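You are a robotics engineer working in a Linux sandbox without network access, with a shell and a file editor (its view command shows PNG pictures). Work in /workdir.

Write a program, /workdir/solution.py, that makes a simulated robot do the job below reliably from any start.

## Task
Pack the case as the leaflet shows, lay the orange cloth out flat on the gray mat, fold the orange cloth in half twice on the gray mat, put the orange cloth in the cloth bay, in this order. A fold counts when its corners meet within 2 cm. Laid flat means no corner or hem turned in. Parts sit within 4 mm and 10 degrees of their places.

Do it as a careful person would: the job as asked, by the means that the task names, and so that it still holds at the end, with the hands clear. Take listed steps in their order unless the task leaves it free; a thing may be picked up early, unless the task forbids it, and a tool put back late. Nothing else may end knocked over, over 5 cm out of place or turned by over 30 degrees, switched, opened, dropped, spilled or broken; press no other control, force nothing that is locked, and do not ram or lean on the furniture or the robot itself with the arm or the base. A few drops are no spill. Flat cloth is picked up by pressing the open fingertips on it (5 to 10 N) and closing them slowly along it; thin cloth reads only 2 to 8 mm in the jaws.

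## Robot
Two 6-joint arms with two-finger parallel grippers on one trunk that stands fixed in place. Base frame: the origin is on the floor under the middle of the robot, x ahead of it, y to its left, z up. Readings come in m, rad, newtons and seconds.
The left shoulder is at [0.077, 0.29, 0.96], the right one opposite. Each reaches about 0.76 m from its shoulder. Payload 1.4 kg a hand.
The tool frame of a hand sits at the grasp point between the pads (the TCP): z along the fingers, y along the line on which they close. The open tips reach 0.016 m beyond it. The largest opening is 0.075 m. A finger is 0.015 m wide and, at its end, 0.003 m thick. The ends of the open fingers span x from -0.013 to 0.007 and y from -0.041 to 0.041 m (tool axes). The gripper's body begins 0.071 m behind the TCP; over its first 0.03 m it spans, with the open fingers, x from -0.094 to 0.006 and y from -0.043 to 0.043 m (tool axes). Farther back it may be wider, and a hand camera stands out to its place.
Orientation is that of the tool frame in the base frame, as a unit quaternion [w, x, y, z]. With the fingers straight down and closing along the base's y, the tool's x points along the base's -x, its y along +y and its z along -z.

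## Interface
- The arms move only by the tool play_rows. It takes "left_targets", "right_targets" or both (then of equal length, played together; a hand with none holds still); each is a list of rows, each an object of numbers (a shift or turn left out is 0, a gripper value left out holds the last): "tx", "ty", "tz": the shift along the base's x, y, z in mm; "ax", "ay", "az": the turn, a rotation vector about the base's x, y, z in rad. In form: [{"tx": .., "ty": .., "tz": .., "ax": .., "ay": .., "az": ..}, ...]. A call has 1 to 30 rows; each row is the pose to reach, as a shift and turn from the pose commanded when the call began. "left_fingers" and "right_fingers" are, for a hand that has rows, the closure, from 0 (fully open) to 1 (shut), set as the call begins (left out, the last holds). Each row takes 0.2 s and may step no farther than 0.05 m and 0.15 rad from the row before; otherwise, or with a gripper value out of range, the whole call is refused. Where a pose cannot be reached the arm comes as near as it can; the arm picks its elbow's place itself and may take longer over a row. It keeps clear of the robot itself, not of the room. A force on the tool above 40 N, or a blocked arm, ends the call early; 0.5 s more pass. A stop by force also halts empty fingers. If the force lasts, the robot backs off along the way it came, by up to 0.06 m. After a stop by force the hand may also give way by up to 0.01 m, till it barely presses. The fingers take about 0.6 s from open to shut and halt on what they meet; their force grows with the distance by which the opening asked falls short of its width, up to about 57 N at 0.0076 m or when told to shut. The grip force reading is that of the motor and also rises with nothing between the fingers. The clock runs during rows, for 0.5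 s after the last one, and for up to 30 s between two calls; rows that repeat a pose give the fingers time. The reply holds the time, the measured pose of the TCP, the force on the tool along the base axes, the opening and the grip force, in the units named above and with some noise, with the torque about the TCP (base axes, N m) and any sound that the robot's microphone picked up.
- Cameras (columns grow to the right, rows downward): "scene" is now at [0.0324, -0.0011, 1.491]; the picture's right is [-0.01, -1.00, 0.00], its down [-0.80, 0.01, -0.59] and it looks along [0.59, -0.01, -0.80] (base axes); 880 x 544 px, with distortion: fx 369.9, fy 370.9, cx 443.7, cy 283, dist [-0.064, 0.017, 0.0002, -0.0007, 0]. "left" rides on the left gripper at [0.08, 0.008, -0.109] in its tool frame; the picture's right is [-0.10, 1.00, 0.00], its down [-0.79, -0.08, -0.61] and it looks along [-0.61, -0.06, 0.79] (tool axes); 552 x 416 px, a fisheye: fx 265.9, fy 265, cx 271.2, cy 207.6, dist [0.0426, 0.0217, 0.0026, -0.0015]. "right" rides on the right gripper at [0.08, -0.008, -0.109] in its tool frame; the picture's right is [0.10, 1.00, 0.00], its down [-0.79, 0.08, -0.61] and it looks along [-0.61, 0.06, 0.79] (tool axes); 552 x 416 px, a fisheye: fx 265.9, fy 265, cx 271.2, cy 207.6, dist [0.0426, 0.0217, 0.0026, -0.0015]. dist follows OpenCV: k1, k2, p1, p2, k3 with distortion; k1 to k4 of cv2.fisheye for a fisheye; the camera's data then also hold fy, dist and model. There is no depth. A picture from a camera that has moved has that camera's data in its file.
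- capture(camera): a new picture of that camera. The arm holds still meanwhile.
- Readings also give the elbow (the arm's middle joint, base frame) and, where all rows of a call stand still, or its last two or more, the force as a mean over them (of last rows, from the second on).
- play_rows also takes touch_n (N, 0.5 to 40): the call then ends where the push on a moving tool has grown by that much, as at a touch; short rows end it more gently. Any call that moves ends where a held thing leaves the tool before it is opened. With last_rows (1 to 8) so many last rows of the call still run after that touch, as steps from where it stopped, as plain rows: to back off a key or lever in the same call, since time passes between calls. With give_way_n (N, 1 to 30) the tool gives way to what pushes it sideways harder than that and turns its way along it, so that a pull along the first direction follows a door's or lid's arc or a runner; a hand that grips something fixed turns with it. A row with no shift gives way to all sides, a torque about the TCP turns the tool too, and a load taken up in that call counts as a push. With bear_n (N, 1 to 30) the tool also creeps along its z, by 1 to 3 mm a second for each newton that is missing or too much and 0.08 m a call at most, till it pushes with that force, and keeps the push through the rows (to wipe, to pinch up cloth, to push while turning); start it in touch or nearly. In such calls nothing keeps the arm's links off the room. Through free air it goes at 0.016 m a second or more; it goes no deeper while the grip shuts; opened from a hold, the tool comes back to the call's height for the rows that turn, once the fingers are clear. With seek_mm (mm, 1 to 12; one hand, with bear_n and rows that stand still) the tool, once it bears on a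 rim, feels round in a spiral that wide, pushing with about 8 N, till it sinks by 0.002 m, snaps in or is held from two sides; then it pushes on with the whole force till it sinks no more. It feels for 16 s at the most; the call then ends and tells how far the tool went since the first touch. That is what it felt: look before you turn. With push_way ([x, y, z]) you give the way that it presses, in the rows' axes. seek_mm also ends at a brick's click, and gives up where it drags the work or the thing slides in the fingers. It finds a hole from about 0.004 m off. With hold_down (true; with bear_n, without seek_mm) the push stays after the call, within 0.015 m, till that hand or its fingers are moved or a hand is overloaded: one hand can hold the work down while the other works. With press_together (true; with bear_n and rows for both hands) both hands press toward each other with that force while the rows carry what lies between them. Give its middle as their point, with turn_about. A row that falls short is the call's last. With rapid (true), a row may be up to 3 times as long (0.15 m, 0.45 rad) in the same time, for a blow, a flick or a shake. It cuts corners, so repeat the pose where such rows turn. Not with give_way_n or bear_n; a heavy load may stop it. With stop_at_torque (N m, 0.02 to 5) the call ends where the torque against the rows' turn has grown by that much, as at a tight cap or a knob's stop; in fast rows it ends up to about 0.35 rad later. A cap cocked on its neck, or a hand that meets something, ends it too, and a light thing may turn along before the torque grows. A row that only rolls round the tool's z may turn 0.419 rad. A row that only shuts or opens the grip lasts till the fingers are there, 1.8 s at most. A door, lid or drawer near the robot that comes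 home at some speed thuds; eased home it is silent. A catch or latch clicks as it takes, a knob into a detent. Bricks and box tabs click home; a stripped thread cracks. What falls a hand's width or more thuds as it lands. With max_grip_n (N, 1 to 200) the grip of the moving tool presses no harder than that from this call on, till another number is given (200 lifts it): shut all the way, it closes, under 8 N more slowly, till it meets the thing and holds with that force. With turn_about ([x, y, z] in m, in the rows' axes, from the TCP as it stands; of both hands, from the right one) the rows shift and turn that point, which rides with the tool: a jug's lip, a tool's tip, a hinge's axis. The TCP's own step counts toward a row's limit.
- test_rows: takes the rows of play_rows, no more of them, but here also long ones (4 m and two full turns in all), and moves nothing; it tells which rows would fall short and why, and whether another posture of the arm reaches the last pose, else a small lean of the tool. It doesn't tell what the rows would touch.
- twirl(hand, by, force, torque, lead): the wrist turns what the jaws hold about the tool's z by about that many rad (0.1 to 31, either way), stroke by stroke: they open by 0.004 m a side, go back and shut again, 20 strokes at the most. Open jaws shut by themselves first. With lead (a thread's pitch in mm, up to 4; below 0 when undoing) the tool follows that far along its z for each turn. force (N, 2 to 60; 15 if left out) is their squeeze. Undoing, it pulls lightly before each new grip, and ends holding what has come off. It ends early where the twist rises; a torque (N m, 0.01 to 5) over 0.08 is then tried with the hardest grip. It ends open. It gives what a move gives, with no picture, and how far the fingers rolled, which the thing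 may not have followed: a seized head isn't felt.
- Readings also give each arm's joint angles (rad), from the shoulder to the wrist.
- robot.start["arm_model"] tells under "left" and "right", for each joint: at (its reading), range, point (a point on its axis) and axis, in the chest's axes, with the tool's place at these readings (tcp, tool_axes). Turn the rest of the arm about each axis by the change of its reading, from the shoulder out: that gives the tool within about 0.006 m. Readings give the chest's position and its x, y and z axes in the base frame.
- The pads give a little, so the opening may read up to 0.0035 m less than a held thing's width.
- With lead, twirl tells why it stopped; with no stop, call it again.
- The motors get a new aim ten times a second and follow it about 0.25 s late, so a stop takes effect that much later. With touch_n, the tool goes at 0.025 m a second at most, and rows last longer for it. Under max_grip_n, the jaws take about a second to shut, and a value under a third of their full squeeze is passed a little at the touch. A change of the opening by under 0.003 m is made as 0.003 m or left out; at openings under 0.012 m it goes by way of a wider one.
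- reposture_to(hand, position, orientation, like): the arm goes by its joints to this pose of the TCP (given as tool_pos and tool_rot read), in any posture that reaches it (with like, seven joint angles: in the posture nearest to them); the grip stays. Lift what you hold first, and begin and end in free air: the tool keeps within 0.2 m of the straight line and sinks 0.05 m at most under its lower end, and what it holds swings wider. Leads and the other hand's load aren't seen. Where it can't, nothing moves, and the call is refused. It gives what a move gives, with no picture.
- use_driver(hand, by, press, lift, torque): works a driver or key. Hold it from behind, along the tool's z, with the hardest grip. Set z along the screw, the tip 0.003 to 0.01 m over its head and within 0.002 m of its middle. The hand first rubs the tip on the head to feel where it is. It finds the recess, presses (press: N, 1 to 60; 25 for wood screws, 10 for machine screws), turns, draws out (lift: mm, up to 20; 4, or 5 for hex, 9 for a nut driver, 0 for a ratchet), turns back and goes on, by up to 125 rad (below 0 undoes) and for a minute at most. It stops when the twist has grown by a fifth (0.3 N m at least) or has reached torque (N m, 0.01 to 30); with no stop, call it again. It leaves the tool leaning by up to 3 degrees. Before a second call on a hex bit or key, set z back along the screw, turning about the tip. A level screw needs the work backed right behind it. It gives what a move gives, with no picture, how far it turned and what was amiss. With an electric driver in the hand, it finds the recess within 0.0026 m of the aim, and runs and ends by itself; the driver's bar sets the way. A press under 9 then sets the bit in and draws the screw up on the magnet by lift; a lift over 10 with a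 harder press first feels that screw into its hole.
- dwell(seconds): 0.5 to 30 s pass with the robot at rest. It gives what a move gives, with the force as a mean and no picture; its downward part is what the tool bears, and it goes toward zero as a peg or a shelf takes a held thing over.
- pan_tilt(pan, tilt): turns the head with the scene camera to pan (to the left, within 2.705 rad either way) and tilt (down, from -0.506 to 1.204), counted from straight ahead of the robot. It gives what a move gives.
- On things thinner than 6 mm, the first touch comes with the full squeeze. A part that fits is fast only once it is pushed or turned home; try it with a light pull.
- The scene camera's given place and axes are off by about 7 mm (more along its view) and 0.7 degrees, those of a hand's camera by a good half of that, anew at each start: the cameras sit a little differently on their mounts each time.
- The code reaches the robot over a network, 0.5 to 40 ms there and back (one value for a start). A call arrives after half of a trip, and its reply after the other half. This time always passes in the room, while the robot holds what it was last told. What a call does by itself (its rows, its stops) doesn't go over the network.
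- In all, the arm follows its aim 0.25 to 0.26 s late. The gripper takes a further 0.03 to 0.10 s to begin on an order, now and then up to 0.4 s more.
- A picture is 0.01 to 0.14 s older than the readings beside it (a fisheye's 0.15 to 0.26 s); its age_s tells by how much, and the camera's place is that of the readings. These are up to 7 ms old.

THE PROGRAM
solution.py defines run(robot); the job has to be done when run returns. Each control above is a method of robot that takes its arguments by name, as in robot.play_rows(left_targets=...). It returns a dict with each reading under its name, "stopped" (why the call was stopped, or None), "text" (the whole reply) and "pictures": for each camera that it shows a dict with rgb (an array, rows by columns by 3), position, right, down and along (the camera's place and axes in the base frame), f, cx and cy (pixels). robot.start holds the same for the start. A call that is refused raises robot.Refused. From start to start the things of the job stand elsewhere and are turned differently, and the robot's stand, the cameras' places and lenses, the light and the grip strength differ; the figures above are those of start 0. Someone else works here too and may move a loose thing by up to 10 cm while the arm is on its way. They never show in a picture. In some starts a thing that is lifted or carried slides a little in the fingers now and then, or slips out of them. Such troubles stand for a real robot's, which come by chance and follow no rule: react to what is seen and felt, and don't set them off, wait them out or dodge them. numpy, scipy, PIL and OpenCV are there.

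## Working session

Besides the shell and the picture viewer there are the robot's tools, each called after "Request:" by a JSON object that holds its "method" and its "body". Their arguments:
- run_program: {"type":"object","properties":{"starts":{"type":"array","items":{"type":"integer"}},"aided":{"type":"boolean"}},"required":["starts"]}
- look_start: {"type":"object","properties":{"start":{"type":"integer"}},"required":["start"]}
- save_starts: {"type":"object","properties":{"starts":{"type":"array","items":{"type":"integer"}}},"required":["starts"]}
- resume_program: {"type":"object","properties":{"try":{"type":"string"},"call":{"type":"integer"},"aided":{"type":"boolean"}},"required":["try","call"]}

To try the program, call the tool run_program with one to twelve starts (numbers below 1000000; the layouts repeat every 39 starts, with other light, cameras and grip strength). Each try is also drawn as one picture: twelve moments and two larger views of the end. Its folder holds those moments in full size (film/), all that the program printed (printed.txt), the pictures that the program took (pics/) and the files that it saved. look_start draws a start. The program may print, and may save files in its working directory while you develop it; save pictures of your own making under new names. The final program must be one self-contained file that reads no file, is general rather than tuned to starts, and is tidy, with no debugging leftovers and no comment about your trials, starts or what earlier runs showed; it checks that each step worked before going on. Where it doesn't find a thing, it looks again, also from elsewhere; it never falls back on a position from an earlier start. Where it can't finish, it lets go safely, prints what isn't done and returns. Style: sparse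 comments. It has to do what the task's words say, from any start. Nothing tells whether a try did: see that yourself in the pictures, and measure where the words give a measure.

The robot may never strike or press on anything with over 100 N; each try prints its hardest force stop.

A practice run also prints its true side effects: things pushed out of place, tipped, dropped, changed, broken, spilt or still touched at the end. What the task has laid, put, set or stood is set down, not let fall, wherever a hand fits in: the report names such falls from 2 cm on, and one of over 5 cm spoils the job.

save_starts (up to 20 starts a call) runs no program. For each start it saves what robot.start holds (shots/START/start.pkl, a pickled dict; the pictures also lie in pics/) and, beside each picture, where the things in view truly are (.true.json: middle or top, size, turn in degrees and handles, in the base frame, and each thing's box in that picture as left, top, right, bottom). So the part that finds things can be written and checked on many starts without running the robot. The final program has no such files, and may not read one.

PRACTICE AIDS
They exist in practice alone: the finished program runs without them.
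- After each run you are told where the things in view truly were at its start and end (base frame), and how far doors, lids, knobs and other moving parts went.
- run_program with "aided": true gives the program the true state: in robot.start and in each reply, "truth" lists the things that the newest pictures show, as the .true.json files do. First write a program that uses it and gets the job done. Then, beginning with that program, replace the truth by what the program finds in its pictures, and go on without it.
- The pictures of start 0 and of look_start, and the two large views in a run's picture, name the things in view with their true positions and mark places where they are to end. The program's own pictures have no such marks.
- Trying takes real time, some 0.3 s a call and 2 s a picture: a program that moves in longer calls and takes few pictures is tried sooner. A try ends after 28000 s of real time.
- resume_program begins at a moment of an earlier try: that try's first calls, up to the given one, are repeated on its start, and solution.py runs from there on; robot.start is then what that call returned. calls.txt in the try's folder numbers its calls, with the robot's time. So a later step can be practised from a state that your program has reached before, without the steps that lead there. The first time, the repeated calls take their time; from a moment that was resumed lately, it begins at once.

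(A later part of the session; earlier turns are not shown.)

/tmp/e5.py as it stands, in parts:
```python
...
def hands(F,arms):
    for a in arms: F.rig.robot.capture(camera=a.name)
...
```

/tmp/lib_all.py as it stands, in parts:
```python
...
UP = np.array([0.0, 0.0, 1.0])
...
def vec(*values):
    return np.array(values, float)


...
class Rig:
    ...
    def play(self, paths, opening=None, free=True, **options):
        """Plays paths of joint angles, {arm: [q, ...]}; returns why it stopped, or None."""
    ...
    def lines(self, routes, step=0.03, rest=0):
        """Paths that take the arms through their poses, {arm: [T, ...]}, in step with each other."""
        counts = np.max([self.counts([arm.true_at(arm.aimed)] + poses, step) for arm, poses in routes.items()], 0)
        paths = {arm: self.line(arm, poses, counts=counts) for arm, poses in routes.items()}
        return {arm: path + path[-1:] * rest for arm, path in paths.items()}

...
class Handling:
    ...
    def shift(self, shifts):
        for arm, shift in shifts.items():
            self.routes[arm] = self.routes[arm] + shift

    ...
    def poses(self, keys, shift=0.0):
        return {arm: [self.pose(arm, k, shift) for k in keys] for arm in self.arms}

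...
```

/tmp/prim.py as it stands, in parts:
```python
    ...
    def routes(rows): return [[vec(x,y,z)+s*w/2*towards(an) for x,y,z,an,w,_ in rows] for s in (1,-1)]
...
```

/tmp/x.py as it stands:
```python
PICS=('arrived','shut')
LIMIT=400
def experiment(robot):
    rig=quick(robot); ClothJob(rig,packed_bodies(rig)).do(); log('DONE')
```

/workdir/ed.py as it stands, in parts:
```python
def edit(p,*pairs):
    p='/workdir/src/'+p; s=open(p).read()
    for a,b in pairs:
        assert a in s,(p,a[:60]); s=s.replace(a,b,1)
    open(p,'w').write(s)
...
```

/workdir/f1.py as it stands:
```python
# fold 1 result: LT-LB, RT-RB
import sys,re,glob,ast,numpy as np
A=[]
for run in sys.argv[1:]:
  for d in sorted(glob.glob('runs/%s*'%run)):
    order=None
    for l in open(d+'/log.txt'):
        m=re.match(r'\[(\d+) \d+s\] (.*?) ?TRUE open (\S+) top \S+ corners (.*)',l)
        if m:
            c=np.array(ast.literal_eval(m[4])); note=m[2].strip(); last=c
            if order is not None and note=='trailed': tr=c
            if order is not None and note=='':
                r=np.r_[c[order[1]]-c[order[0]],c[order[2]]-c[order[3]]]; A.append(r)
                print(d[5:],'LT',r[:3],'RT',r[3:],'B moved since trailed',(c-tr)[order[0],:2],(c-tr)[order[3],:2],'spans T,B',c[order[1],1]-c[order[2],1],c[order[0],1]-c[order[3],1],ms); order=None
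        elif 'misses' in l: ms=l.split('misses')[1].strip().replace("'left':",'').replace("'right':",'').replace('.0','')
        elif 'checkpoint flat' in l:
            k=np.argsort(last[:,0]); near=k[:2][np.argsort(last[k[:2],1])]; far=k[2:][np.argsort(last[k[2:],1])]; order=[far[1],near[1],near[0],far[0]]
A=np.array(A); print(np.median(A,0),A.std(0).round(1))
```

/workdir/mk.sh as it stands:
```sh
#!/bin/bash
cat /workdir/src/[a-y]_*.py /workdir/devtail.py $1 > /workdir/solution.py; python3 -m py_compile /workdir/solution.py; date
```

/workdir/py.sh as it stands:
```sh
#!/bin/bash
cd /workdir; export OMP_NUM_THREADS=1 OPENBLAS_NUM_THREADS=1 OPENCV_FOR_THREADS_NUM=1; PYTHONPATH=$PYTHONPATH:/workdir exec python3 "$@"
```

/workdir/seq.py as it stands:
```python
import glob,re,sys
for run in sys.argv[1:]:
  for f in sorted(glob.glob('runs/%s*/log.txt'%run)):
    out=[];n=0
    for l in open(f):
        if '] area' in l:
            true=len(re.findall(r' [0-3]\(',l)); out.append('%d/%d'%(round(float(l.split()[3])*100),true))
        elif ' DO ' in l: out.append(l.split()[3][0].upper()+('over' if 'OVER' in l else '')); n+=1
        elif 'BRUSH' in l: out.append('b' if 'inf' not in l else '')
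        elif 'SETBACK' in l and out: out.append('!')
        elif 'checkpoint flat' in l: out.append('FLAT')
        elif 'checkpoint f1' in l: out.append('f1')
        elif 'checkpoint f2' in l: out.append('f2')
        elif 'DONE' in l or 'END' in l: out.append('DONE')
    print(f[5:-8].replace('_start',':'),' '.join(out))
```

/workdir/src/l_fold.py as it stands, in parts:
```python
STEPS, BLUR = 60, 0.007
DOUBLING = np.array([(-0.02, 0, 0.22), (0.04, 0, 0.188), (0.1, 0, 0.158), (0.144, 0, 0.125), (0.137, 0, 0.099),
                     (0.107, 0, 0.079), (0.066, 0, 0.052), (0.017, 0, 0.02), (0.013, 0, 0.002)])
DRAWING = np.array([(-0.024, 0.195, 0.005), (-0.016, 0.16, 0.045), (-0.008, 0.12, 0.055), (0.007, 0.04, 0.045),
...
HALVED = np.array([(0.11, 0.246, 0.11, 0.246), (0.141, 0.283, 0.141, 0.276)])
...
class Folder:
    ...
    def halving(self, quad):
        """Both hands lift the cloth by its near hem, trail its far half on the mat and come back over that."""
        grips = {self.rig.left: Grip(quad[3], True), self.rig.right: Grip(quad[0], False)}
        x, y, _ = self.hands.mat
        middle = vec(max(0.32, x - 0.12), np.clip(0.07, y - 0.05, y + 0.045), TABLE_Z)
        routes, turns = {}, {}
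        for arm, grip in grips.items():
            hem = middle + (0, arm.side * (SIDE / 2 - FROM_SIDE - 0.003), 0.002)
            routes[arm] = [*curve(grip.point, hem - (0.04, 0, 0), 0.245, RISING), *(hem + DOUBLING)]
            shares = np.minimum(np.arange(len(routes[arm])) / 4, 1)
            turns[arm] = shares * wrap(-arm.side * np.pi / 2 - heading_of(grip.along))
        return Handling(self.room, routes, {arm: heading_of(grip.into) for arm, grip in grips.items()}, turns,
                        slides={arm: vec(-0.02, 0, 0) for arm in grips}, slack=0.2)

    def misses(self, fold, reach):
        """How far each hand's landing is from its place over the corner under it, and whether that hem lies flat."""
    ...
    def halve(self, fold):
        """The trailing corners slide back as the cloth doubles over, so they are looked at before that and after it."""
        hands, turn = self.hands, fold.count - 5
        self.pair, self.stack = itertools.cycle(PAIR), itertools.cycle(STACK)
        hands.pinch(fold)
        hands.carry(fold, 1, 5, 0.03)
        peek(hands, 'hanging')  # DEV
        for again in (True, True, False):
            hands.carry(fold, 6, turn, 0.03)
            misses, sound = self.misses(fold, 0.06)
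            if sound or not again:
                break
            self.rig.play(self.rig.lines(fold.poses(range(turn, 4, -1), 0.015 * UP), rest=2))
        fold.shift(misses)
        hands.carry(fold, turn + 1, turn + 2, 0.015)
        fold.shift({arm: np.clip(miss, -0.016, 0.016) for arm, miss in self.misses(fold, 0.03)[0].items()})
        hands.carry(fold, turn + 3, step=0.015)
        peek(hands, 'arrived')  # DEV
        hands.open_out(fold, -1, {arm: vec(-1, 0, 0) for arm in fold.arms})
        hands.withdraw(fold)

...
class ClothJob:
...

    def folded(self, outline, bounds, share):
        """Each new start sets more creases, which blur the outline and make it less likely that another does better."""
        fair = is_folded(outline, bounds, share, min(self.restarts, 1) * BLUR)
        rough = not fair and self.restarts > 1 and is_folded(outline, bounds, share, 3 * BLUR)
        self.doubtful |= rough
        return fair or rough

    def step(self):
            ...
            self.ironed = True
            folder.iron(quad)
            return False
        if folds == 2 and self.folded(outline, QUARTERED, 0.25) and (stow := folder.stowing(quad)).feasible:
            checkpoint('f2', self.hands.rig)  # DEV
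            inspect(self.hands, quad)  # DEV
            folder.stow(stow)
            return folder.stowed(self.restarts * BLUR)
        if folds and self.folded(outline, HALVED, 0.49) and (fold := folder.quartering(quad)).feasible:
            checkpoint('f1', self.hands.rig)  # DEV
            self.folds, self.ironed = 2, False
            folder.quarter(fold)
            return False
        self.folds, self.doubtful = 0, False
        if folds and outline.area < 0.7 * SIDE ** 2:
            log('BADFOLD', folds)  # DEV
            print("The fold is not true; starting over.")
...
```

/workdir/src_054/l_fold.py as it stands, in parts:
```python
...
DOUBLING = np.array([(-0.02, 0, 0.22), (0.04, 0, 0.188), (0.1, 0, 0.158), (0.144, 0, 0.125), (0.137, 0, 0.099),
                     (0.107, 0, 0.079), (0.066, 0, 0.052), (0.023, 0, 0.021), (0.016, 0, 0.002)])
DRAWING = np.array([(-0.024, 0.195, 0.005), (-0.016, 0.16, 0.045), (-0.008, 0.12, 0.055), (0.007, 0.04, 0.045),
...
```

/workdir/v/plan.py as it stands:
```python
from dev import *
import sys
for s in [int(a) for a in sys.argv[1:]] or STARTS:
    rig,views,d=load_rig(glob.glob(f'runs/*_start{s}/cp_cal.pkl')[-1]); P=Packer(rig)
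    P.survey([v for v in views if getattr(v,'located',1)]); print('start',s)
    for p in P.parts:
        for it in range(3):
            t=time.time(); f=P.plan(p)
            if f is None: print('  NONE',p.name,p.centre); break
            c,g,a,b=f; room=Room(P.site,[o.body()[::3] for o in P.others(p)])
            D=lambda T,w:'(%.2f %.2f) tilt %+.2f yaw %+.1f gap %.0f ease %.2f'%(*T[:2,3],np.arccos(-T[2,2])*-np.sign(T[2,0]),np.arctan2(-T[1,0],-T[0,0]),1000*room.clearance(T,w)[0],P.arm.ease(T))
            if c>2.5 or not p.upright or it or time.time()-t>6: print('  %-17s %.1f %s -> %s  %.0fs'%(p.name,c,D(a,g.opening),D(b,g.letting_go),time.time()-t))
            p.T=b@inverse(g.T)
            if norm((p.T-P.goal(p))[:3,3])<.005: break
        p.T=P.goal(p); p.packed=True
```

```bash
cd /workdir && cat > e_tmp.py <<'EOF'
from ed import *
edit('l_fold.py',
("(0.017, 0, 0.02), (0.013, 0, 0.002)])", "(0.023, 0, 0.021), (0.016, 0, 0.002)])"),
("np.clip(0.07, y - 0.05, y + 0.045)", "np.clip(0.07, y - 0.042, y + 0.045)"),
("""            if sound or not again:
                break
            self.rig.play(self.rig.lines(fold.poses(range(turn, 4, -1), 0.015 * UP), rest=2))
""", """            by_the_case = (fold.routes[right][-1] + misses[right] - hands.mat)[1] < -0.183
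            if sound and not by_the_case or not again:
                break
            self.rig.play(self.rig.lines(fold.poses(range(turn, 4, -1), 0.015 * UP), rest=2))
            fold.shift({arm: vec(0, 0.02 * by_the_case, 0) for arm in fold.arms})
"""),
("hands, turn = self.hands, fold.count - 5", "hands, right, turn = self.hands, self.rig.right, fold.count - 5"),
("def folded(self, outline, bounds, share):", "def folded(self, outline, bounds, share, rumpled=False):"),
("min(self.restarts, 1) * BLUR)\n        rough", "BLUR * (rumpled or self.restarts > 0))\n        rough"),
("self.folded(outline, HALVED, 0.49) and", "self.folded(outline, HALVED, 0.49, folds == 2) and"),
)
EOF
python3 e_tmp.py; cat /tmp/f1.py | head -40; for r in 054 057; do echo == $r; python3 /tmp/f1.py $r; done 2>&1 | cut -c1-200; python3 seq.py 054 | cut -c1-250;  python3 seq.py 057 | cut -c1-250
```

```text
import sys,re,glob,ast,numpy as np
for run in sys.argv[1:]:
  for d in sorted(glob.glob('runs/%s_*'%run)):
    order=None;out='';base=None
    for l in open(d+'/log.txt'):
        m=re.match(r'\[(\d+) \d+s\] (.*?) ?TRUE open (\S+) top \S+ corners (.*)',l)
        if m:
            c=np.array(ast.literal_eval(m[4])); note=m[2].strip(); last=c
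            if order is not None and note in('trailed','late','landing','arrived',''):
                r=c[order]
                if note=='trailed': base=r[[0,0,3,3],0]; continue
                if base is None: continue
                x=r[:,0]-base
                out+=' | %s '%(note[:3] or 'end')+('L%d R%d'%(x[0],x[3]) if note=='late' else 'L%d/%d R%d/%d'%(x[0],x[1],x[3],x[2]))
                if note=='': print(d[5:],m[1],out,'  skew low %d up %d  dy L%d R%d'%(r[0,0]-r[3,0],r[1,0]-r[2,0],r[1,1]-r[0,1],r[2,1]-r[3,1])); order=None; out=''
        elif 'checkpoint flat' in l:
            k=np.argsort(last[:,0]); near=k[:2][np.argsort(last[k[:2],1])]; far=k[2:][np.argsort(last[k[2:],1])]; order=[far[1],near[1],near[0],far[0]]; out=''; base=None
== 054
054_start52 410  | lat L-2 R2 | end L-22/-13 R-12/-10   skew low -10 up -3  dy L-2 R-3
054_start53 393  | lat L-4 R2 | end L-22/-18 R-15/-11   skew low -14 up -14  dy L-2 R-3
054_start54 357  | lat L-5 R4 | end L-31/-21 R-11/-10   skew low -26 up -17  dy L-1 R-6
054_start55 445  | lat L-3 R1 | end L-27/-18 R-17/-9   skew low -19 up -18  dy L-2 R-4
054_start56 331  | lat L-8 R5 | end L-34/-23 R-10/-1   skew low -30 up -28  dy L-1 R-5
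054_start57 445  | lat L-1 R0 | end L-20/-13 R-13/-12   skew low 6 up 12  dy L1 R3
054_start57 527  | lat L0 R0 | end L-12/-11 R-16/-14   skew low 11 up 10  dy L-2 R-1
054_start58 483  | lat L0 R0 | end L-18/-15 R7/34   skew low -27 up -51  dy L-4 R2
054_start59 584  | lat L0 R-1 | end L-14/-11 R-27/-18   skew low 18 up 12  dy L1 R-1
054_start60 580  | lat L-3 R3 | end L-21/-11 R-14/-8   skew low 12 up 16  dy L9 R-1
054_start61 380  | lat L-1 R2 | end L-26/-17 R-17/-11   skew low -10 up -7  dy L1 R0
054_start62 346  | lat L2 R-6 | end L-12/-15 R-26/-21   skew low 14 up 6  dy L-3 R3
== 057
057_start0 109  | lat L-7 R4 | arr L-16/-4 R3/7 | end L-29/-27 R-10/-15   skew low -17 up -10  dy L-4 R0
057_start1 143  | lat L-2 R2 | arr L-12/1 R1/10 | end L-22/-18 R-14/-16   skew low -17 up -11  dy L-1 R-3
057_start11 83  | lat L-8 R5 | arr L-16/-4 R5/7 | end L-29/-29 R-10/-13   skew low -16 up -13  dy L-8 R-4
057_start11 176  | lat L-8 R7 | arr L-20/-7 R5/9 | end L-32/-29 R-7/-15   skew low -17 up -6  dy L-4 R1
057_start14 111  | lat L-2 R2 | arr L-11/5 R0/11 | end L-28/-22 R-18/-19   skew low -20 up -13  dy L-2 R-2
057_start19 175  | lat L7 R-12 | arr L5/10 R-24/-7 | end L-10/-12 R-37/-32   skew low 24 up 17  dy L2 R1
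057_start25 110  | lat L-1 R0 | arr L-7/0 R0/6 | end L-18/-18 R-15/-19   skew low -11 up -7  dy L-4 R0
057_start32 155  | lat L0 R3 | arr L-6/-14 R1/-7 | end L-25/-37 R-18/-32   skew low -9 up -7  dy L-1 R0
057_start33 110  | lat L-4 R3 | arr L-9/2 R3/5 | end L-24/-20 R-11/-17   skew low -25 up -15  dy L-4 R-2
057_start35 192  | lat L0 R0 | arr L1/-3 R-3/7 | end L-3/-22 R-18/-15   skew low 29 up 7  dy L1 R2
057_start4 182  | lat L1 R-2 | arr L3/5 R-3/11 | end L-5/-17 R-17/-20   skew low 12 up 3  dy L-2 R-1
057_start7 109  | lat L-2 R1 | arr L-9/1 R2/13 | end L-18/-14 R-13/-13   skew low -8 up -4  dy L0 R-4
054:52 26/2 D 29/3 L 92/4 97/4 98/4 FLAT 50/2 f1 25/1 25/1 f2 DONE
054:53 28/3 D 30/3 L 92/4 96/4 97/4 98/4 FLAT 50/2 f1 26/1 26/1 f2 DONE
054:54 29/2 D 33/3 L 93/4 96/4 96/4 97/4 FLAT 49/2 f1 26/1 26/1 f2 DONE
054:55 26/3 D 29/4 L 90/4 95/4 96/4 98/4 FLAT 50/2 f1 25/1 25/1 f2 DONE
054:56 24/2 D 29/3 L 92/4 96/4 97/4 98/4 FLAT 50/2 f1 26/1 26/1 f2 DONE
054:57 23/2 L 52/3 L 85/4 L 81/4 b 81/4    b 87/4 b 88/4 b 88/4 92/4 b 87/4 93/4 b 92/4 94/4 95/4 FLAT 48/2 L 88/4 95/4 96/4 97/4 FLAT 47/2 f1 25/1 25/1 f2 DONE
054:58 29/2 D 30/2 L 22/1 L 46/3 L 57/2 L 75/3 L 84/4 b 85/4 Lover 66/2 L 90/4 94/4 96/4 97/4 FLAT 48/2 f1 25/1 25/1 f2 DONE
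054:59 28/2 D 32/3 L 32/2 F 37/1 L 69/2 L 89/4 96/4 96/4 97/4 FLAT 49/2 f1 26/1 26/1 f2 DONE
054:60 28/2 D 29/2 L 49/2 D 74/3 L ! 74/3   Lover 64/1 b 61/1 L 80/2 L 88/3 b 89/3  b 92/3 94/3 b 91/4 96/4 96/4 FLAT 49/2 f1 ! 48/2 f1 25/1 26/1 f2 DONE
054:61 30/2 D 44/3 L 45/3 D 40/3 F 28/2 L 85/4 97/4 96/4 FLAT 49/2 f1 25/1 25/1 f2 DONE
054:62 23/2 D 26/3 L ! 26/3 F 32/2 L 87/4 91/4 94/4 95/4 FLAT 47/2 f1 24/1 24/1 f2 DONE
054:63 26/2 L 44/1 D 40/1 L 42/1 F 29/1 L 41/0 D 34/1 L 83/2 91/3 93/3 94/3 L 87/3 b 86/3 b 86/3 b 88/3 91/3 91/3 91/3 Lover 59/2 L 88/3 93/3 93/3 94/3 L 87/3  b 86/3 b
057:0 28/2 D 32/2 L 88/4 94/4 96/4 97/4 FLAT 49/2 f1 26/1 26/1 f2 DONE
057:1 27/3 D 34/3 L 92/4 L 88/4 b 91/4  94/4 96/4 96/4 FLAT 50/2 f1 26/1 26/1 f2 DONE
057:11 31/3 L 94/4 96/4 97/4 FLAT 49/2 f1 ! 48/2 L 90/4 96/4 97/4 FLAT 48/2 f1 ! 48/2 f1 ! 48/2 f1
057:14 28/3 D 30/3 L 92/4 95/4 96/4 97/4 FLAT 50/2 f1 24/2 24/2 F 37/3 L 51/3 L 84/4 96/4
057:19 28/2 D 31/3 L 46/3 L 74/3 L 84/4  b 86/4 b 90/4 93/4 96/4 96/4 FLAT 49/2 f1 ! 49/2 f1 ! 49/2 f1 !
057:25 28/3 D 31/3 L 90/4 95/4 96/4 97/4 FLAT 48/2 f1 26/1 26/1 f2 DONE
057:32 29/1 L 80/3 L 82/3 b 85/3 Lover 62/2 L 96/4 98/4 FLAT 44/1 f1 23/0 23/1 F 23/1 L 28/1 L
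057:33 29/2 D 33/3 L 90/4 94/4 95/4 96/4 FLAT 48/2 f1 25/1 25/1 f2 DONE
057:35 27/2 L 57/3 L 81/3 90/4 91/4 90/4 L 86/4    b 88/4 91/4 93/3 93/3 FLAT 48/2 f1 25/1 26/1 f2 !
057:4 24/2 L 48/3 L 84/3 L 83/3 b 83/4    b 91/4 b 91/4 93/4 94/4 96/4 FLAT 49/2 f1 26/1 26/1 f2 DONE
057:7 28/3 D 34/3 L 94/4 96/4 97/4 98/4 FLAT 50/2 f1 26/1 26/1 f2 28/1 F 32/2 L
057:8 23/3 D 26/4 L ! 28/3 F 28/1 L 49/2 L 68/2 L 70/3 L 70/2 L 65/3 F 55/2 L
```

```bash
cd /workdir && cat src/k_spread.py; diff <(cat src_055/l_fold.py) src/l_fold.py | head -120
```

```text
SPAN = SIDE - 2 * FROM_SIDE - 0.01
SQUARE = SIDE / 2 * np.array([(-1, -1, 0), (1, -1, 0), (1, 1, 0), (-1, 1, 0)])


class Spreader:
    """Lays the cloth out flat on the mat."""

    def __init__(self, hands):
        self.hands, self.rig, self.room = hands, hands.rig, hands.room
        x, y = hands.mat[0], np.clip(0.065, hands.mat[1] - 0.045, hands.mat[1] + 0.05)
        near = max(0.26, x - 0.145)
        self.courses = {1: (vec(min(x + 0.19, near + 0.3), y, TABLE_Z), vec(near, y, TABLE_Z)),
                        -1: (vec(max(0.2, x - 0.21), y, TABLE_Z), vec(min(x + 0.125, 0.51), y, TABLE_Z))}
        nearest = np.clip(x - 0.15, 0.235, 0.28) + SIDE / 2
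        self.bounds = (vec(nearest, max(y - 0.015, hands.mat[1] - 0.045), TABLE_Z),
                       vec(nearest + 0.008, min(y + 0.015, hands.mat[1] + 0.055), TABLE_Z))
        self.chance = np.random.default_rng(0)
        self.tucks, self.lays, self.areas = 0, 0, []
        self.begin()

    def begin(self, shunned=(), doubt=0.0, drawn=((), None)):
        """Notes that the cloth lies anew: at which points not to take it next, and which corner was drawn into reach."""
        self.shunned, self.doubt, self.drawn, self.brushed, self.pulls = shunned, doubt, drawn, [], []

    def dragging(self, grip, goal, partner):
        """One hand presses on a corner and slides it over the table, till its hem points to another place."""
        shares = np.linspace(0, 1, 4)
        turns = shares * wrap(heading_of(partner - goal) - heading_of(grip.along))
        route = np.linspace(grip.point + 0.005 * (grip.along - grip.into), goal, 4)
        return min((Handling(self.room, {arm: route}, {arm: heading_of(route[1] - arm.base) - turns[-1] / 2 + np.pi / 2},
                             {arm: turns}, opening=0.014, slack=0.6, rolls=(0,)) for arm in self.hands.arms),
                   key=lambda handling: handling.cost)

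    def drag(self, handling):
        self.hands.press(handling, 4.0)
        self.hands.glide(handling.poses(range(handling.count)), 4.0)
        self.begin(drawn=handling.drawn)
        self.hands.withdraw(handling)

    def lifting(self, left, right, over):
        """Both hands take a corner each and lift the cloth, to lay it with the same face up or turned over."""
        grips = dict(zip(self.hands.arms, (left, right)))
        ahead = vec(np.sign(np.cross(left.along, left.into)[2]), 0, 0)
        span = min(norm(left.point - right.point), SPAN - 0.012)
        start, end = self.courses[-ahead[0] if over else ahead[0]]
        way = curve(start, end, SIDE - 0.002, OVERTURNING if over else TRAILING)
        routes, turns = {}, {}
        for arm, grip in grips.items():
            beside = vec(0, arm.side * span / 2, 0)
            routes[arm] = [*curve(grip.point, 0.7 * start + 0.3 * end + beside, SIDE * 1.04, RISING),
                           0.4 * start + 0.6 * end + beside + 0.12 * UP,
                           way[-1] + beside + (0, 0.01 * arm.side, 0) - 0.015 * ahead]
            turns[arm] = vec(0, 0, 0.25, 0.6, 0.9, 1, 1, 1) * wrap(-arm.side * np.pi / 2 - heading_of(grip.along))
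        closings = {arm: heading_of(grip.into) for arm, grip in grips.items()}
        handling = Handling(self.room, routes, closings, turns, slack=0.3)
        handling.ahead, handling.way, handling.over = ahead, way, over
        return handling

    def stretch(self, handling):
        """Moves the hands apart till the hem hangs straight, or the cloth holds them back; returns their span."""
        rig, (left, right) = self.rig, handling.arms
        span = norm(handling.routes[left][5] - handling.routes[right][5])
        for wider in np.linspace(span, SPAN, 2 + int((SPAN - span) / 0.014))[1:]:
            poses = {arm: handling.pose(arm, 5, (0, arm.side * (wider - span) / 2, 0)) for arm in handling.arms}
            stopped = rig.play(rig.lines({arm: [T] for arm, T in poses.items()}, rest=1), free=False)
            behind = sum(arm.side * (apply(poses[arm], NIB) - apply(arm.T, NIB))[1] for arm in handling.arms)
            if stopped or behind > 0.009 or min(left.width, right.width) < EMPTY:
                log('   stretch', wider, 'behind', behind, left.width, right.width)  # DEV
                return wider - behind
        return SPAN

    def lay(self, lift):
        hands, arms = self.hands, lift.arms
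        hands.pinch(lift)
        self.lays += 1
        hands.carry(lift, 1, 5, 0.03)
        span = max(self.stretch(lift), 0.21)
        peek(hands, 'hanging')  # DEV
        routes, rest = {}, {}
        for arm in arms:
            beside = vec(0, arm.side * (span / 2 - 0.001), 0.002)
            routes[arm] = [lift.routes[arm][5] * (1, 0, 1) + (0, lift.way[0, 1] + beside[1], 0), *(lift.way + beside)]
            rest[arm] = np.full(len(routes[arm]), lift.angles[arm][0, 0] + lift.turns[arm][5] - lift.angles[arm][5, 0])
        down = Handling(self.room, routes, turns=rest, held={arm: lift.angles[arm][5] for arm in arms},
                        slides={arm: -0.022 * lift.ahead for arm in arms})
        log('down', down.cost, [down.angles[a][[1, -1]].round(2).tolist() for a in down.arms] if np.isfinite(down.cost) else '')  # DEV
        hands.carry(down, 1, 1, free=span > SPAN - 0.005)
        hands.carry(down, 2, step=0.04, free=False)
        peek(hands, 'landed')  # DEV
        hands.open_out(down, -1, {arm: -lift.ahead for arm in arms})
        hands.slide(down, -1, {arm: -0.003 * lift.ahead + (0, 0.004 * arm.side, 0) for arm in arms})
        held = [route[-1] + 0.06 * lift.ahead * lift.over for route in down.routes.values()]
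        self.begin(held, 4.0 if lift.over else 1.0)
        hands.withdraw(down)

    def fetching(self, arm, point, into):
        """One hand lifts the cloth at a point and trails it across the mat."""
        middle, ahead = vec(min(self.hands.mat[0], 0.38), self.hands.mat[1], TABLE_Z + 0.002), vec(0, arm.side, 0)
        start, end = middle - 0.09 * ahead, middle + 0.15 * ahead
        route = [*curve(vec(*point[:2], self.hands.site.floor(point)), start, 0.28, RISING),
                 *curve(start, end, 0.28, TRAILING)[3:]]
        turns = np.clip(np.arange(len(route)) / 4 - 0.25, 0, 1) * wrap(heading_of(-ahead) - heading_of(into))
        return Handling(self.room, {arm: route}, {arm: heading_of(into)}, {arm: turns}, slides={arm: 0.015 * ahead})

    def fetch(self, outline, corners):
        """Shakes the cloth up or brings it back to the mat: by the first of these corners in reach, or by its middle."""
        holds = [(grip.point, grip.into) for corner in corners for grip in (Grip(corner, True), Grip(corner, False))]
        for point, into in holds + [(point, towards(turn)) for point in outline.thickest() for turn in (0, np.pi / 2)]:
            fetch = min((self.fetching(arm, point, into) for arm in self.hands.arms), key=lambda handling: handling.cost)
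            if fetch.feasible:
                log('DO fetch', fetch.cost)  # DEV
                self.hands.pinch(fetch)
                self.hands.carry(fetch, step=0.03)
                self.hands.open_out(fetch, -1, {arm: unit(slide) for arm, slide in fetch.slides.items()})
                self.begin(drawn=((0, 1), fetch.routes[fetch.arms[0]][-1]))
                self.hands.withdraw(fetch)
                return
        raise Setback("the cloth is not seen or out of reach")

    def stroking(self, outline, crease, way):
        """One hand strokes outward over a crease while the other, if there is room for it, pins the cloth behind."""
        start, heading = crease - way - 0.014 * unit(way), heading_of(way)
        pins = [start - reach * towards(heading + turn) for reach in (0.15, 0.11) for turn in (0, -0.5, 0.5, -0.9, 0.9)]

        def plan(arm, pinned):
            closings = {helper: heading_of(pin - helper.base) + np.pi / 2 for helper, pin in pinned.items()}
            stroke = Handling(self.room, {arm: [start]} | {helper: [pin] for helper, pin in pinned.items()},
                              {arm: heading} | closings, slides={arm: crease + way - start}, opening=0.0, slack=1.2)
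            stroke.helpers = list(pinned)
            return stroke

        alone = {arm: stroke for arm in self.hands.arms if (stroke := plan(arm, {})).cost < 6}
        both = (plan(arm, {helper: pin}) for pin in filter(outline.covers, pins)
                for arm, helper in itertools.permutations(self.hands.arms)
                if arm in alone and (pin - start)[1] * arm.side < 0.02)
        return next((stroke for stroke in itertools.islice(both, 6) if stroke.cost < 6),
                    min(alone.values(), key=lambda stroke: stroke.cost, default=None))

    def brush(self, outline):
        """Turns out a corner or hem that may be turned in on top; tells whether there was one."""
        for crease, way in outline.tucks() if self.tucks else ():
            if all(norm(crease - point) > 0.08 for point in self.brushed):
                self.brushed.append(crease)
                stroke = self.stroking(outline, crease, way)
                log('BRUSH', (crease - self.hands.mat)[:2], way, stroke.cost if stroke else 'inf', stroke and len(stroke.helpers))  # DEV
                if stroke:
                    self.hands.press(stroke, 2.5)
                    self.hands.slide(stroke, 0, {arm: stroke.slides.get(arm, 0.0) for arm in stroke.arms}, 2.5)
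                    peek(self.hands, 'stroked', stroke.arms)  # DEV
                    self.hands.withdraw(stroke)
                    return True
        return False

    def misses(self, quad):
        """The way from each corner to its place in the nearest square that lies on the mat and in easy reach."""
        points = np.array([corner.point for corner in quad])
        own = points - points.mean(0)
        turn = np.arctan2(np.cross(SQUARE, own)[:, 2].sum(), dot(SQUARE, own).sum())
        return np.clip(points.mean(0), *self.bounds) + SQUARE @ rot_z(np.clip(turn, -0.05, 0.05)).T - points

    def smoothing(self, pulls):
        """Both hands press on a corner each and slide it by a shift."""
        options = []
        for arms in (self.hands.arms, self.hands.arms[::-1]):
            chosen = {arm: pulls[arms.index(arm)] for arm in self.hands.arms}
            points = {arm: corner.point + 0.018 * corner.inward for arm, (corner, _) in chosen.items()}
            options.append(Handling(self.room, {arm: [point] for arm, point in points.items()},
                                    {arm: heading_of(point - arm.base) + np.pi / 2 for arm, point in points.items()},
                                    slides={arm: shift for arm, (_, shift) in chosen.items()}, opening=0.012, slack=1.5))
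        log('   smoothing', [round(h.cost, 1) for h in options])  # DEV
        return min(options, key=lambda handling: handling.cost)

    def smooth(self, outline, needed):
        """Draws the side that gains the most by it taut and toward its place; tells whether any was worth it."""
        quad = outline.open_quad()
        if not quad or any(corner.flaw > 3 for corner in quad) or any(ear.blunt > 0.012 for ear in outline.ears()):
            return False
        misses, options = self.misses(quad), []
        if len(self.pulls) > 5 or (len(self.pulls) > 1 and norm(misses) > 0.8 * self.pulls[-2]):
            return False
        for k in range(4):
            along = unit(quad[k].point - quad[k - 1].point)
            outward, shifts = np.cross(along, UP), misses[[k - 1, k]]
            gain = (shifts[1] - shifts[0]) @ along + 0.5 * np.maximum(shifts @ outward - 0.004, 0).sum()
            shifts = shifts - np.outer(np.minimum(shifts @ outward, 0), outward) + np.outer((-0.0015, 0.0015), along)
            options.append((gain, list(zip((quad[k - 1], quad[k]), shifts))))
        log('gains', [int(g * 1000) for g, _ in options], (misses[:, :2] * 1000).astype(int).tolist())  # DEV
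        worth = 0.003 if needed else 0.009 + 0.0015 * len(self.pulls)
        for gain, pulls in sorted(options, key=lambda option: -option[0]):
            if gain > worth and (handling := self.smoothing(pulls)).feasible:
                self.pulls.append(norm(misses))
                self.hands.press(handling, 3.0)
                self.hands.slide(handling, 0, handling.slides)
                self.hands.withdraw(handling)
                return True
        return False

    def touch_up(self, outline, needed):
        """Brushes or smooths the cloth where it lies; tells whether there was anything to do."""
        return ((needed and not self.pulls and self.brush(outline)) or self.smooth(outline, needed)
                or (needed and self.brush(outline)))

    def pairs(self, outline):
        """Pairs of corners that may be the ends of one hem, the likeliest first, each with its doubt."""
        shunned = [(point, self.doubt) for point in self.shunned] + [(ear.tip, 3.0) for ear in outline.ears()]
        if (quad := outline.quad()) and outline.area > 0.7 * SIDE ** 2:
            short = sides_of(quad) < SIDE - SLACK
            shunned += [(quad[k].point, 3.0) for k in range(4) if short[k] and short[k - 1] and short.sum() == 2]
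        hems = {}
        for k in range(4) if (quad := outline.open_quad()) else ():
            sides, pair = np.roll(sides_of(quad), -k), (quad[k], quad[k - 3])
            hems[pair] = np.clip((sides[1::2].min() - sides[::2].min()) / 0.01, -2, 2) + outline.strays(*pair) / 0.008 - 1
        ranked = [(pair[0].doubt + pair[1].doubt + abs(outline.along(*pair) - 0.25) / 0.035 + hems.get(pair, 0)
                   + sum(doubt for point, doubt in shunned for corner in pair if norm(corner.point - point) < 0.05)
                   - 4 * any(norm(pair[k].point - self.drawn[1]) < 0.05 for k in self.drawn[0]), *pair)
                  for pair in itertools.permutations(outline.corners, 2)
                  if 0.07 < norm(pair[0].point - pair[1].point) < 1.45 * SIDE]
        return sorted(ranked, key=lambda pair: pair[0])

    def rearrange(self, outline):
        """Lifts and lays the cloth by its likeliest hem, or first draws that hem within reach of both hands.

        What stays turned in after that lies underneath with a set crease; turning the cloth over brings it up."""
        self.hands.look_from_the_sides()
        tucked = bool(outline.tucks())
        self.tucks += tucked
        over = tucked and self.tucks % 2 == 0
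        self.areas = [*self.areas[-2:], outline.area / SIDE ** 2]
        stalled = len(self.areas) == 3 and np.ptp(self.areas) < 0.07 and (not tucked or self.tucks > 6)
        best, pairs = (np.inf, None), [] if stalled else self.pairs(outline)[:4]
        log('pairs', [(round(float(d), 1), outline.corners.index(a), outline.corners.index(b)) for d, a, b in pairs])  # DEV
        for doubt, first, second in pairs:
            if doubt >= best[0]:
                break
            grips = Grip(first, True), Grip(second, False)
            lift = min(self.lifting(*grips, over), self.lifting(*grips[::-1], over), key=lambda handling: handling.cost)
            log('  lift', lift.cost)  # DEV
            options = [(doubt + 0.1 * lift.cost, self.lay, lift)]
            if lift.cost > 4 and outline.area < 0.6 * SIDE ** 2:
                k = int(np.argmin([grip.point[1] for grip in grips]))
                left = grips[1 - k].point
                aside = max(min(left[1] - 0.22, 0.02), self.hands.mat[1] - 0.16)
                goal = vec(np.clip(left[0] + 0.06, 0.3, 0.43), aside, TABLE_Z)
                if norm(goal - grips[k].point) > 0.05:
                    drag = self.dragging(grips[k], goal, left)
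                    drag.drawn = (k,), goal
                    options.append((doubt + (1.2 if self.drawn[0] else 0.4) + 0.02 * drag.cost, self.drag, drag))
            best = min(best, *options, key=lambda option: option[0])
        if best[1] is None:
            self.areas = []
            self.fetch(outline, sorted(outline.corners, key=lambda corner: corner.doubt + self.chance.uniform(0, 1)))
        else:
            log('DO', best[1].__name__, best[0], 'OVER' * over)  # DEV
            best[1](best[2])


def is_flat(outline, wear):
    """Whether the cloth lies open on the mat; with wear, from 0 to 1, its set creases take up some of its size."""
    quad = outline.quad()
    return bool(quad and outline.area > (0.93 - 0.05 * wear) * SIDE ** 2 and outline.on_mat(0.006)
                and sides_of(quad).min() > SIDE - SLACK - 0.007 * wear
                and all(corner.flaw < SOUND + 0.5 * wear for corner in quad))
3c3
< STEPS = 60
---
> STEPS, BLUR = 60, 0.007
5c5
<                      (0.107, 0, 0.079), (0.066, 0, 0.052), (0.017, 0, 0.02), (0.013, 0, 0.002)])
---
>                      (0.107, 0, 0.079), (0.066, 0, 0.052), (0.023, 0, 0.021), (0.016, 0, 0.002)])
12,13c12,13
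< HALVED = np.array([(0.11, 0.256, 0.11, 0.252), (0.141, 0.283, 0.141, 0.276)])
< QUARTERED = np.array([(0.121, 0.112, 0.108, 0.1215), (0.15, 0.146, 0.146, 0.143)])
---
> HALVED = np.array([(0.11, 0.246, 0.11, 0.246), (0.141, 0.283, 0.141, 0.276)])
> QUARTERED = np.array([(0.121, 0.104, 0.104, 0.12), (0.15, 0.146, 0.146, 0.143)])
16c16
< def is_folded(outline, bounds, share):
---
> def is_folded(outline, bounds, share, leeway):
19,20c19,20
<     return bool(quad and np.all(np.clip(sides_of(quad), *bounds) == sides_of(quad))
<                 and abs(outline.area / SIDE ** 2 / share - 1) < 0.11 and outline.on_mat(0.012))
---
>     return bool(quad and np.abs(np.clip(sides_of(quad), *bounds) - sides_of(quad)).max() <= leeway
>                 and abs(outline.area / SIDE ** 2 / share - 1) < 0.11 + 8 * leeway and outline.on_mat(0.025))
35c35
<         middle = vec(max(0.305, x - 0.135), np.clip(0.07, y - 0.05, y + 0.045), TABLE_Z)
---
>         middle = vec(max(0.32, x - 0.12), np.clip(0.07, y - 0.042, y + 0.045), TABLE_Z)
46,47c46,47
<         """How far each hand's landing is from its place over the corner under it, and whether both are seen."""
<         corners, misses = Outline(self.rig.scene(), self.hands.site).corners, {}
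---
>         """How far each hand's landing is from its place over the corner under it, and whether that hem lies flat."""
>         outline, misses, ends = Outline(self.rig.scene(), self.hands.site), {}, []
51c51
<             seen = [(corner.point - expected) * (1, 1, 0) for corner in corners if corner.flaw < 2
---
>             seen = [corner for corner in outline.corners if corner.flaw < 2
54c54,55
<                 misses[arm] = min(seen, key=norm)
---
>                 ends.append(min(seen, key=lambda corner: norm(corner.point - expected)))
>                 misses[arm] = (ends[-1].point - expected) * (1, 1, 0)
58c59,60
<         return dict(zip(fold.arms, (left - excess, right + excess))), len(misses) == 2
---
>         flat = len(ends) == 2 and outline.strays(*ends) + 0.25 * abs(left[0] - right[0]) < 0.013
>         return dict(zip(fold.arms, (left - excess, right + excess))), flat
62c64
<         hands, turn = self.hands, fold.count - 5
---
>         hands, right, turn = self.hands, self.rig.right, fold.count - 5
70c72,73
<             if sound or not again:
---
>             by_the_case = (fold.routes[right][-1] + misses[right] - hands.mat)[1] < -0.183
>             if sound and not by_the_case or not again:
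72a76
>             fold.shift({arm: vec(0, 0.02 * by_the_case, 0) for arm in fold.arms})
132,138c136,153
<     def pat(self, quad):
<         """Presses the stack's open corner flat."""
<         arm, point = self.rig.left, quad[3].point + 0.026 * quad[3].inward
<         pat = Handling(self.room, {arm: [point]}, {arm: heading_of(quad[3].inward) + np.pi / 2}, opening=0.02, slack=0.8)
<         if pat.feasible:
<             self.hands.press(pat, PINCH_N)
<             self.hands.withdraw(pat)
---
>     def iron(self, quad):
>         """The left hand strokes the stack's open corner flat while the right one pins the crease; or it just presses."""
>         hands, (left, right) = self.hands, self.hands.arms
>         crease, side = self.across(quad, 0.03, 0.021)
>         way = unit(quad[3].point - quad[0].point)
>         stroke = Handling(self.room, {left: [side - 0.058 * way]}, {left: heading_of(way)}, slides={left: 0.058 * way},
>                           opening=0.0, dips=[0.5 * way])
>         if stroke.feasible:
>             stroke.assist(self.room, right, crease + 0.016 * way)
>         log('iron', stroke.cost, len(stroke.helpers))  # DEV
>         if stroke.helpers:
>             hands.press(stroke, 2.5)
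>             hands.slide(stroke, 0, stroke.slides | {right: 0.0}, 2.5)
>             peek(hands, 'ironed')  # DEV
>         else:
>             stroke = Handling(self.room, {left: [side - 0.02 * way]}, {left: heading_of(way)}, opening=0.02, slack=1.2)
>             hands.press(stroke, PINCH_N)
>         hands.withdraw(stroke)
161c176
<     def stowed(self):
---
>     def stowed(self, leeway):
174c189
<         return bool(inside and quad and sides_of(quad)[3] < 0.143)
---
>         return bool(inside and quad and sides_of(quad)[3] < 0.143 + leeway)
183c198,205
<         self.folds, self.patted = 0, False
---
>         self.folds, self.ironed, self.restarts, self.doubtful = 0, False, 0, False
> 
>     def folded(self, outline, bounds, share, rumpled=False):
>         """Each new start sets more creases, which blur the outline and make it less likely that another does better."""
>         fair = is_folded(outline, bounds, share, BLUR * (rumpled or self.restarts > 0))
>         rough = not fair and self.restarts > 1 and is_folded(outline, bounds, share, 3 * BLUR)
>         self.doubtful |= rough
>         return fair or rough
189,191c211,213
<         if folds == 2 and quad and not self.patted and outline.area < 0.3 * SIDE ** 2:
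<             self.patted = True
<             folder.pat(quad)
---
>         if folds == 2 and quad and not self.ironed and outline.area < 0.3 * SIDE ** 2:
>             self.ironed = True
>             folder.iron(quad)
193c215
<         if folds == 2 and is_folded(outline, QUARTERED, 0.25) and (stow := folder.stowing(quad)).feasible:
---
>         if folds == 2 and self.folded(outline, QUARTERED, 0.25) and (stow := folder.stowing(quad)).feasible:
197,198c219,220
<             return folder.stowed()
<         if folds and is_folded(outline, HALVED, 0.49) and (fold := folder.quartering(quad)).feasible:
```

```bash
cd /workdir && grep -nE "shut|SETBACK|checkpoint|BADFOLD|pressed|area|extent" runs/057_start11/log.txt | sed -n '14,80p' | cut -c1-200; echo; grep -hE "shut left" -A0 runs/05[347]_*/log.txt | wc -l; ./mk.sh /tmp/x.py; ./py.sh /tmp/plan.py | tail -15
```

```text
53:[58 104s] checkpoint flat call 58
57:[64 113s]   pressed left miss [-1.8  0.5 -0.9] F [-1.7  0.4 11.7]
58:[64 113s]   pressed right miss [-0.9 -0.7 -1.9] F [-1.5  0.4 10.8]
59:[66 116s]   shut left 0.0017 58.1000
60:[66 116s]   shut right 0.0017 58.1000
61:[67 116s] shut TRUE open 0.9000 top 0.7570 corners [[144, 190, 3], [150, -76, 4], [-88, -89, 0], [-84, 173, 1]]
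79:[83 138s] area 0.489 2(-48,-74 a95 f0.7) x(74,-67 a89 f0.2) x(56,202 a87 f0.4) 0(-65,191 a90 f0.2) [123 270 122 266]
80:[83 138s] checkpoint f1 call 83
83:[89 153s]   pressed left miss [ 2.   0.2 -1.9] F [ 2.8 -2.3  9.1]
84:[94 159s]   shut left 0.0064 22.8000
85:[95 159s] shut TRUE open 0.4600 top 0.7610 corners [[-63, 194, 1], [-39, -64, 1], [-41, -69, 1], [-63, 186, 2]]
86:[95 159s] shut MEET [5.4 8.1]
87:[101 170s] SETBACK the cloth was not pinched
90:[104 177s] area 0.475 2(-46,-69 a93 f0.6) x(62,-62 a85 f0.7) x(57,203 a86 f0.4) 0(-64,194 a91 f0.3) [109 266 122 264]
91:[104 177s] BADFOLD 2
99:[112 188s]   pressed left miss [-2.3 -0.1 -0.5] F [-1.4  1.  10.3]
100:[112 188s]   pressed right miss [ 0.5  1.3 -1. ] F [-0.9  0.3 10.4]
101:[114 190s]   shut left 0.0021 20.2000
102:[114 190s]   shut right 0.0024 10.1000
103:[115 190s] shut TRUE open 0.4400 top 0.7580 corners [[-61, 195, 1], [-38, -68, 1], [-28, -68, 8], [-52, 190, 2]]
104:[115 190s] shut MEET [10.3 12.2]
116:[129 213s] area 0.902 2(-135,-83 a94 f1.6) 1(102,-65 a93 f0.6) 0(84,197 a91 f0.4) 3(-131,176 a110 f1.4) [238 263 216 259]
122:[135 222s]   pressed left miss [-1.6  0.5 -0.4] F [-2.7  1.8  5.7]
123:[135 222s]   pressed right miss [-1.3  0.2 -0.5] F [ 0.9 -0.3  6.3]
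128:[140 232s] area 0.962 2(-84,-82 a97 f2.0) 1(163,-72 a91 f0.7) 0(151,193 a90 f0.2) 3(-102,176 a85 f0.7) [248 265 253 259]
134:[146 241s]   pressed left miss [-0.2 -0.9  0.4] F [ 2.1 -0.8  6.8]
135:[146 241s]   pressed right miss [-2.3 -1.4 -0.7] F [ 0.8 -0.3  5.1]
140:[151 250s] area 0.974 2(-95,-87 a84 f1.0) 1(166,-68 a94 f0.5) 0(151,193 a90 f0.3) 3(-101,176 a86 f0.5) [263 262 253 264]
142:[151 250s] checkpoint flat call 151
146:[157 259s]   pressed left miss [-1.8  0.5 -0.6] F [-1.6 -1.4 11.3]
147:[157 259s]   pressed right miss [-2.  -1.  -1.7] F [0.1 0.  9.5]
148:[159 261s]   shut left 0.0022 8.4000
149:[159 261s]   shut right 0.0021 11.4000
150:[160 261s] shut TRUE open 0.9100 top 0.7570 corners [[140, 195, 2], [156, -69, 1], [-83, -86, 0], [-90, 178, 1]]
168:[176 283s] area 0.475 2(-53,-70 a85 f0.7) x(76,-65 a86 f0.5) x(55,206 a86 f0.5) 0(-66,194 a90 f0.3) [130 272 122 264]
169:[176 283s] checkpoint f1 call 176
172:[182 298s]   pressed left miss [-0.7 -0.5 -1.7] F [ 3.3 -1.4  7.7]
173:[187 304s]   shut left 0.0069 24.0000
174:[188 304s] shut TRUE open 0.4600 top 0.7610 corners [[-63, 194, 1], [-36, -64, 1], [-44, -67, 2], [-61, 191, 2]]
175:[188 304s] shut MEET [3.7 8.6]
176:[194 314s] SETBACK the cloth was not pinched
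179:[197 321s] area 0.477 2(-45,-68 a88 f0.5) x(68,-62 a83 f0.7) x(56,207 a86 f0.3) 0(-65,195 a89 f0.3) [114 270 122 264]
180:[197 321s] checkpoint f1 call 197
183:[203 337s]   pressed left miss [ 0.5  0.  -2.2] F [ 2.6 -2.2  9.8]
184:[208 341s]   shut left 0.0067 22.0000
185:[209 341s] shut TRUE open 0.4700 top 0.7660 corners [[-62, 196, 1], [-41, -65, 1], [-51, -68, 1], [-61, 194, 2]]
186:[209 341s] shut MEET [ 2.4 10.4]
187:[215 352s] SETBACK the cloth was not pinched
190:[218 359s] area 0.476 2(-49,-68 a89 f0.6) x(65,-61 a80 f1.1) x(57,206 a86 f0.5) 0(-64,195 a90 f0.3) [115 268 122 264]
191:[218 359s] checkpoint f1 call 218
194:[224 374s]   pressed left miss [-0.5 -0.4 -1.8] F [ 0.8 -1.2 10.3]
195:[229 381s]   shut left 0.0022 58.3000
196:[230 381s] shut TRUE open 0.4600 top 0.7640 corners [[-62, 197, 1], [-34, -62, 1], [-45, -66, 6], [-61, 195, 2]]
197:[230 381s] shut MEET [ 2.4 12.7]
199:[233 384s]    extent [-141.4    0.8]
202:[235 387s]    extent [-128.6    1.3]
206:[237 388s]    extent [-123.8    8.3]

431
054_start58/ cost 0.2 [(0.0), (0.3)] q 0.02 iron 0.0 [[0.16, 0.0, 0.5], [-0.6, -0.3, -0.6]] stow 0.36 [[0.12, 0.45, 0.0], [0.9, -0.3, 0.6]] 2.9s
054_start59/ cost 0.2 [(0.15), (0.15)] q 0.02 iron 0.0 [[-0.05, 0.0, 0.5], [-0.6, -0.15, -0.6]] stow 0.07 [[-0.07, 0.15, 0.0], [0.6, 0.0, 0.6]] 2.7s
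054_start60/ cost 0.2 [(0.15), (0.15)] q 0.02 iron 0.0 [[-0.06, 0.0, 0.5], [-0.6, 0.0, -0.6]] stow 0.17 [[-0.04, 0.3, 0.0], [0.6, 0.0, 0.6]] 2.8s
054_start61/ cost 0.3 [(0.15), (0.15)] q 0.02 iron 0.0 [[0.04, 0.0, 0.5], [-0.6, 0.0, -0.6]] stow 0.17 [[0.06, 0.3, 0.0], [0.6, -0.15, 0.6]] 2.9s
054_start62/ cost 0.2 [(0.0), (0.15)] q 0.02 iron 0.0 [[0.08, 0.0, 0.5], [-0.6, -0.15, -0.6]] stow 0.17 [[0.07, 0.3, 0.0], [0.6, -0.15, 0.6]] 2.7s
056_start0/ cost 0.2 [(0.0), (0.3)] q 0.02
056_start1/ cost 0.2 [(0.15), (0.15)] q 0.02 iron 0.0 [[0.03, 0.0, 0.5], [-0.6, -0.3, -0.6]] stow 0.17 [[0.02, 0.3, 0.0], [0.6, -0.15, 0.6]] 3.5s
056_start11/ cost 0.2 [(0.15), (0.15)] q 0.02 iron 0.0 [[0.13, 0.0, 0.5], [-0.6, -0.3, -0.6]] stow 0.07 [[0.14, 0.15, 0.0], [0.6, -0.3, 0.6]] 4.1s
056_start14/ cost 0.2 [(0.15), (0.15)] q 0.02
056_start19/ cost 0.2 [(0.15), (0.15)] q 0.02 iron 0.0 [[0.07, 0.0, 0.5], [-0.6, -0.15, -0.45]] stow 0.28 [[0.08, 0.3, 0.0], [0.6, -0.15, 0.6]] 4.5s
056_start25/ cost 0.2 [(0.15), (0.15)] q 0.02 iron 0.0 [[0.17, -0.15, 0.5], [-0.6, -0.3, -0.45]] stow 0.33 [[0.18, 0.45, 0.0], [0.9, -0.3, 0.45]] 5.3s
056_start32/ cost 0.2 [(0.15), (0.15)] q 0.02 iron 0.0 [[0.07, 0.0, 0.5], [-0.6, -0.15, -0.6]] stow 0.08 [[0.07, 0.15, 0.0], [0.6, -0.3, 0.6]] 5.1s
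056_start4/ cost 0.2 [(0.15), (0.15)] q 0.02
056_start7/ cost 0.2 [(0.15), (0.15)] q 0.02 iron 0.0 [[0.02, 0.0, 0.5], [-0.6, -0.3, -0.6]] stow 0.17 [[0.01, 0.3, 0.0], [0.6, -0.15, 0.6]] 4.5s
056_start8/ cost 0.2 [(0.0), (0.3)] q 0.02
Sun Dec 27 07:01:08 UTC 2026
```

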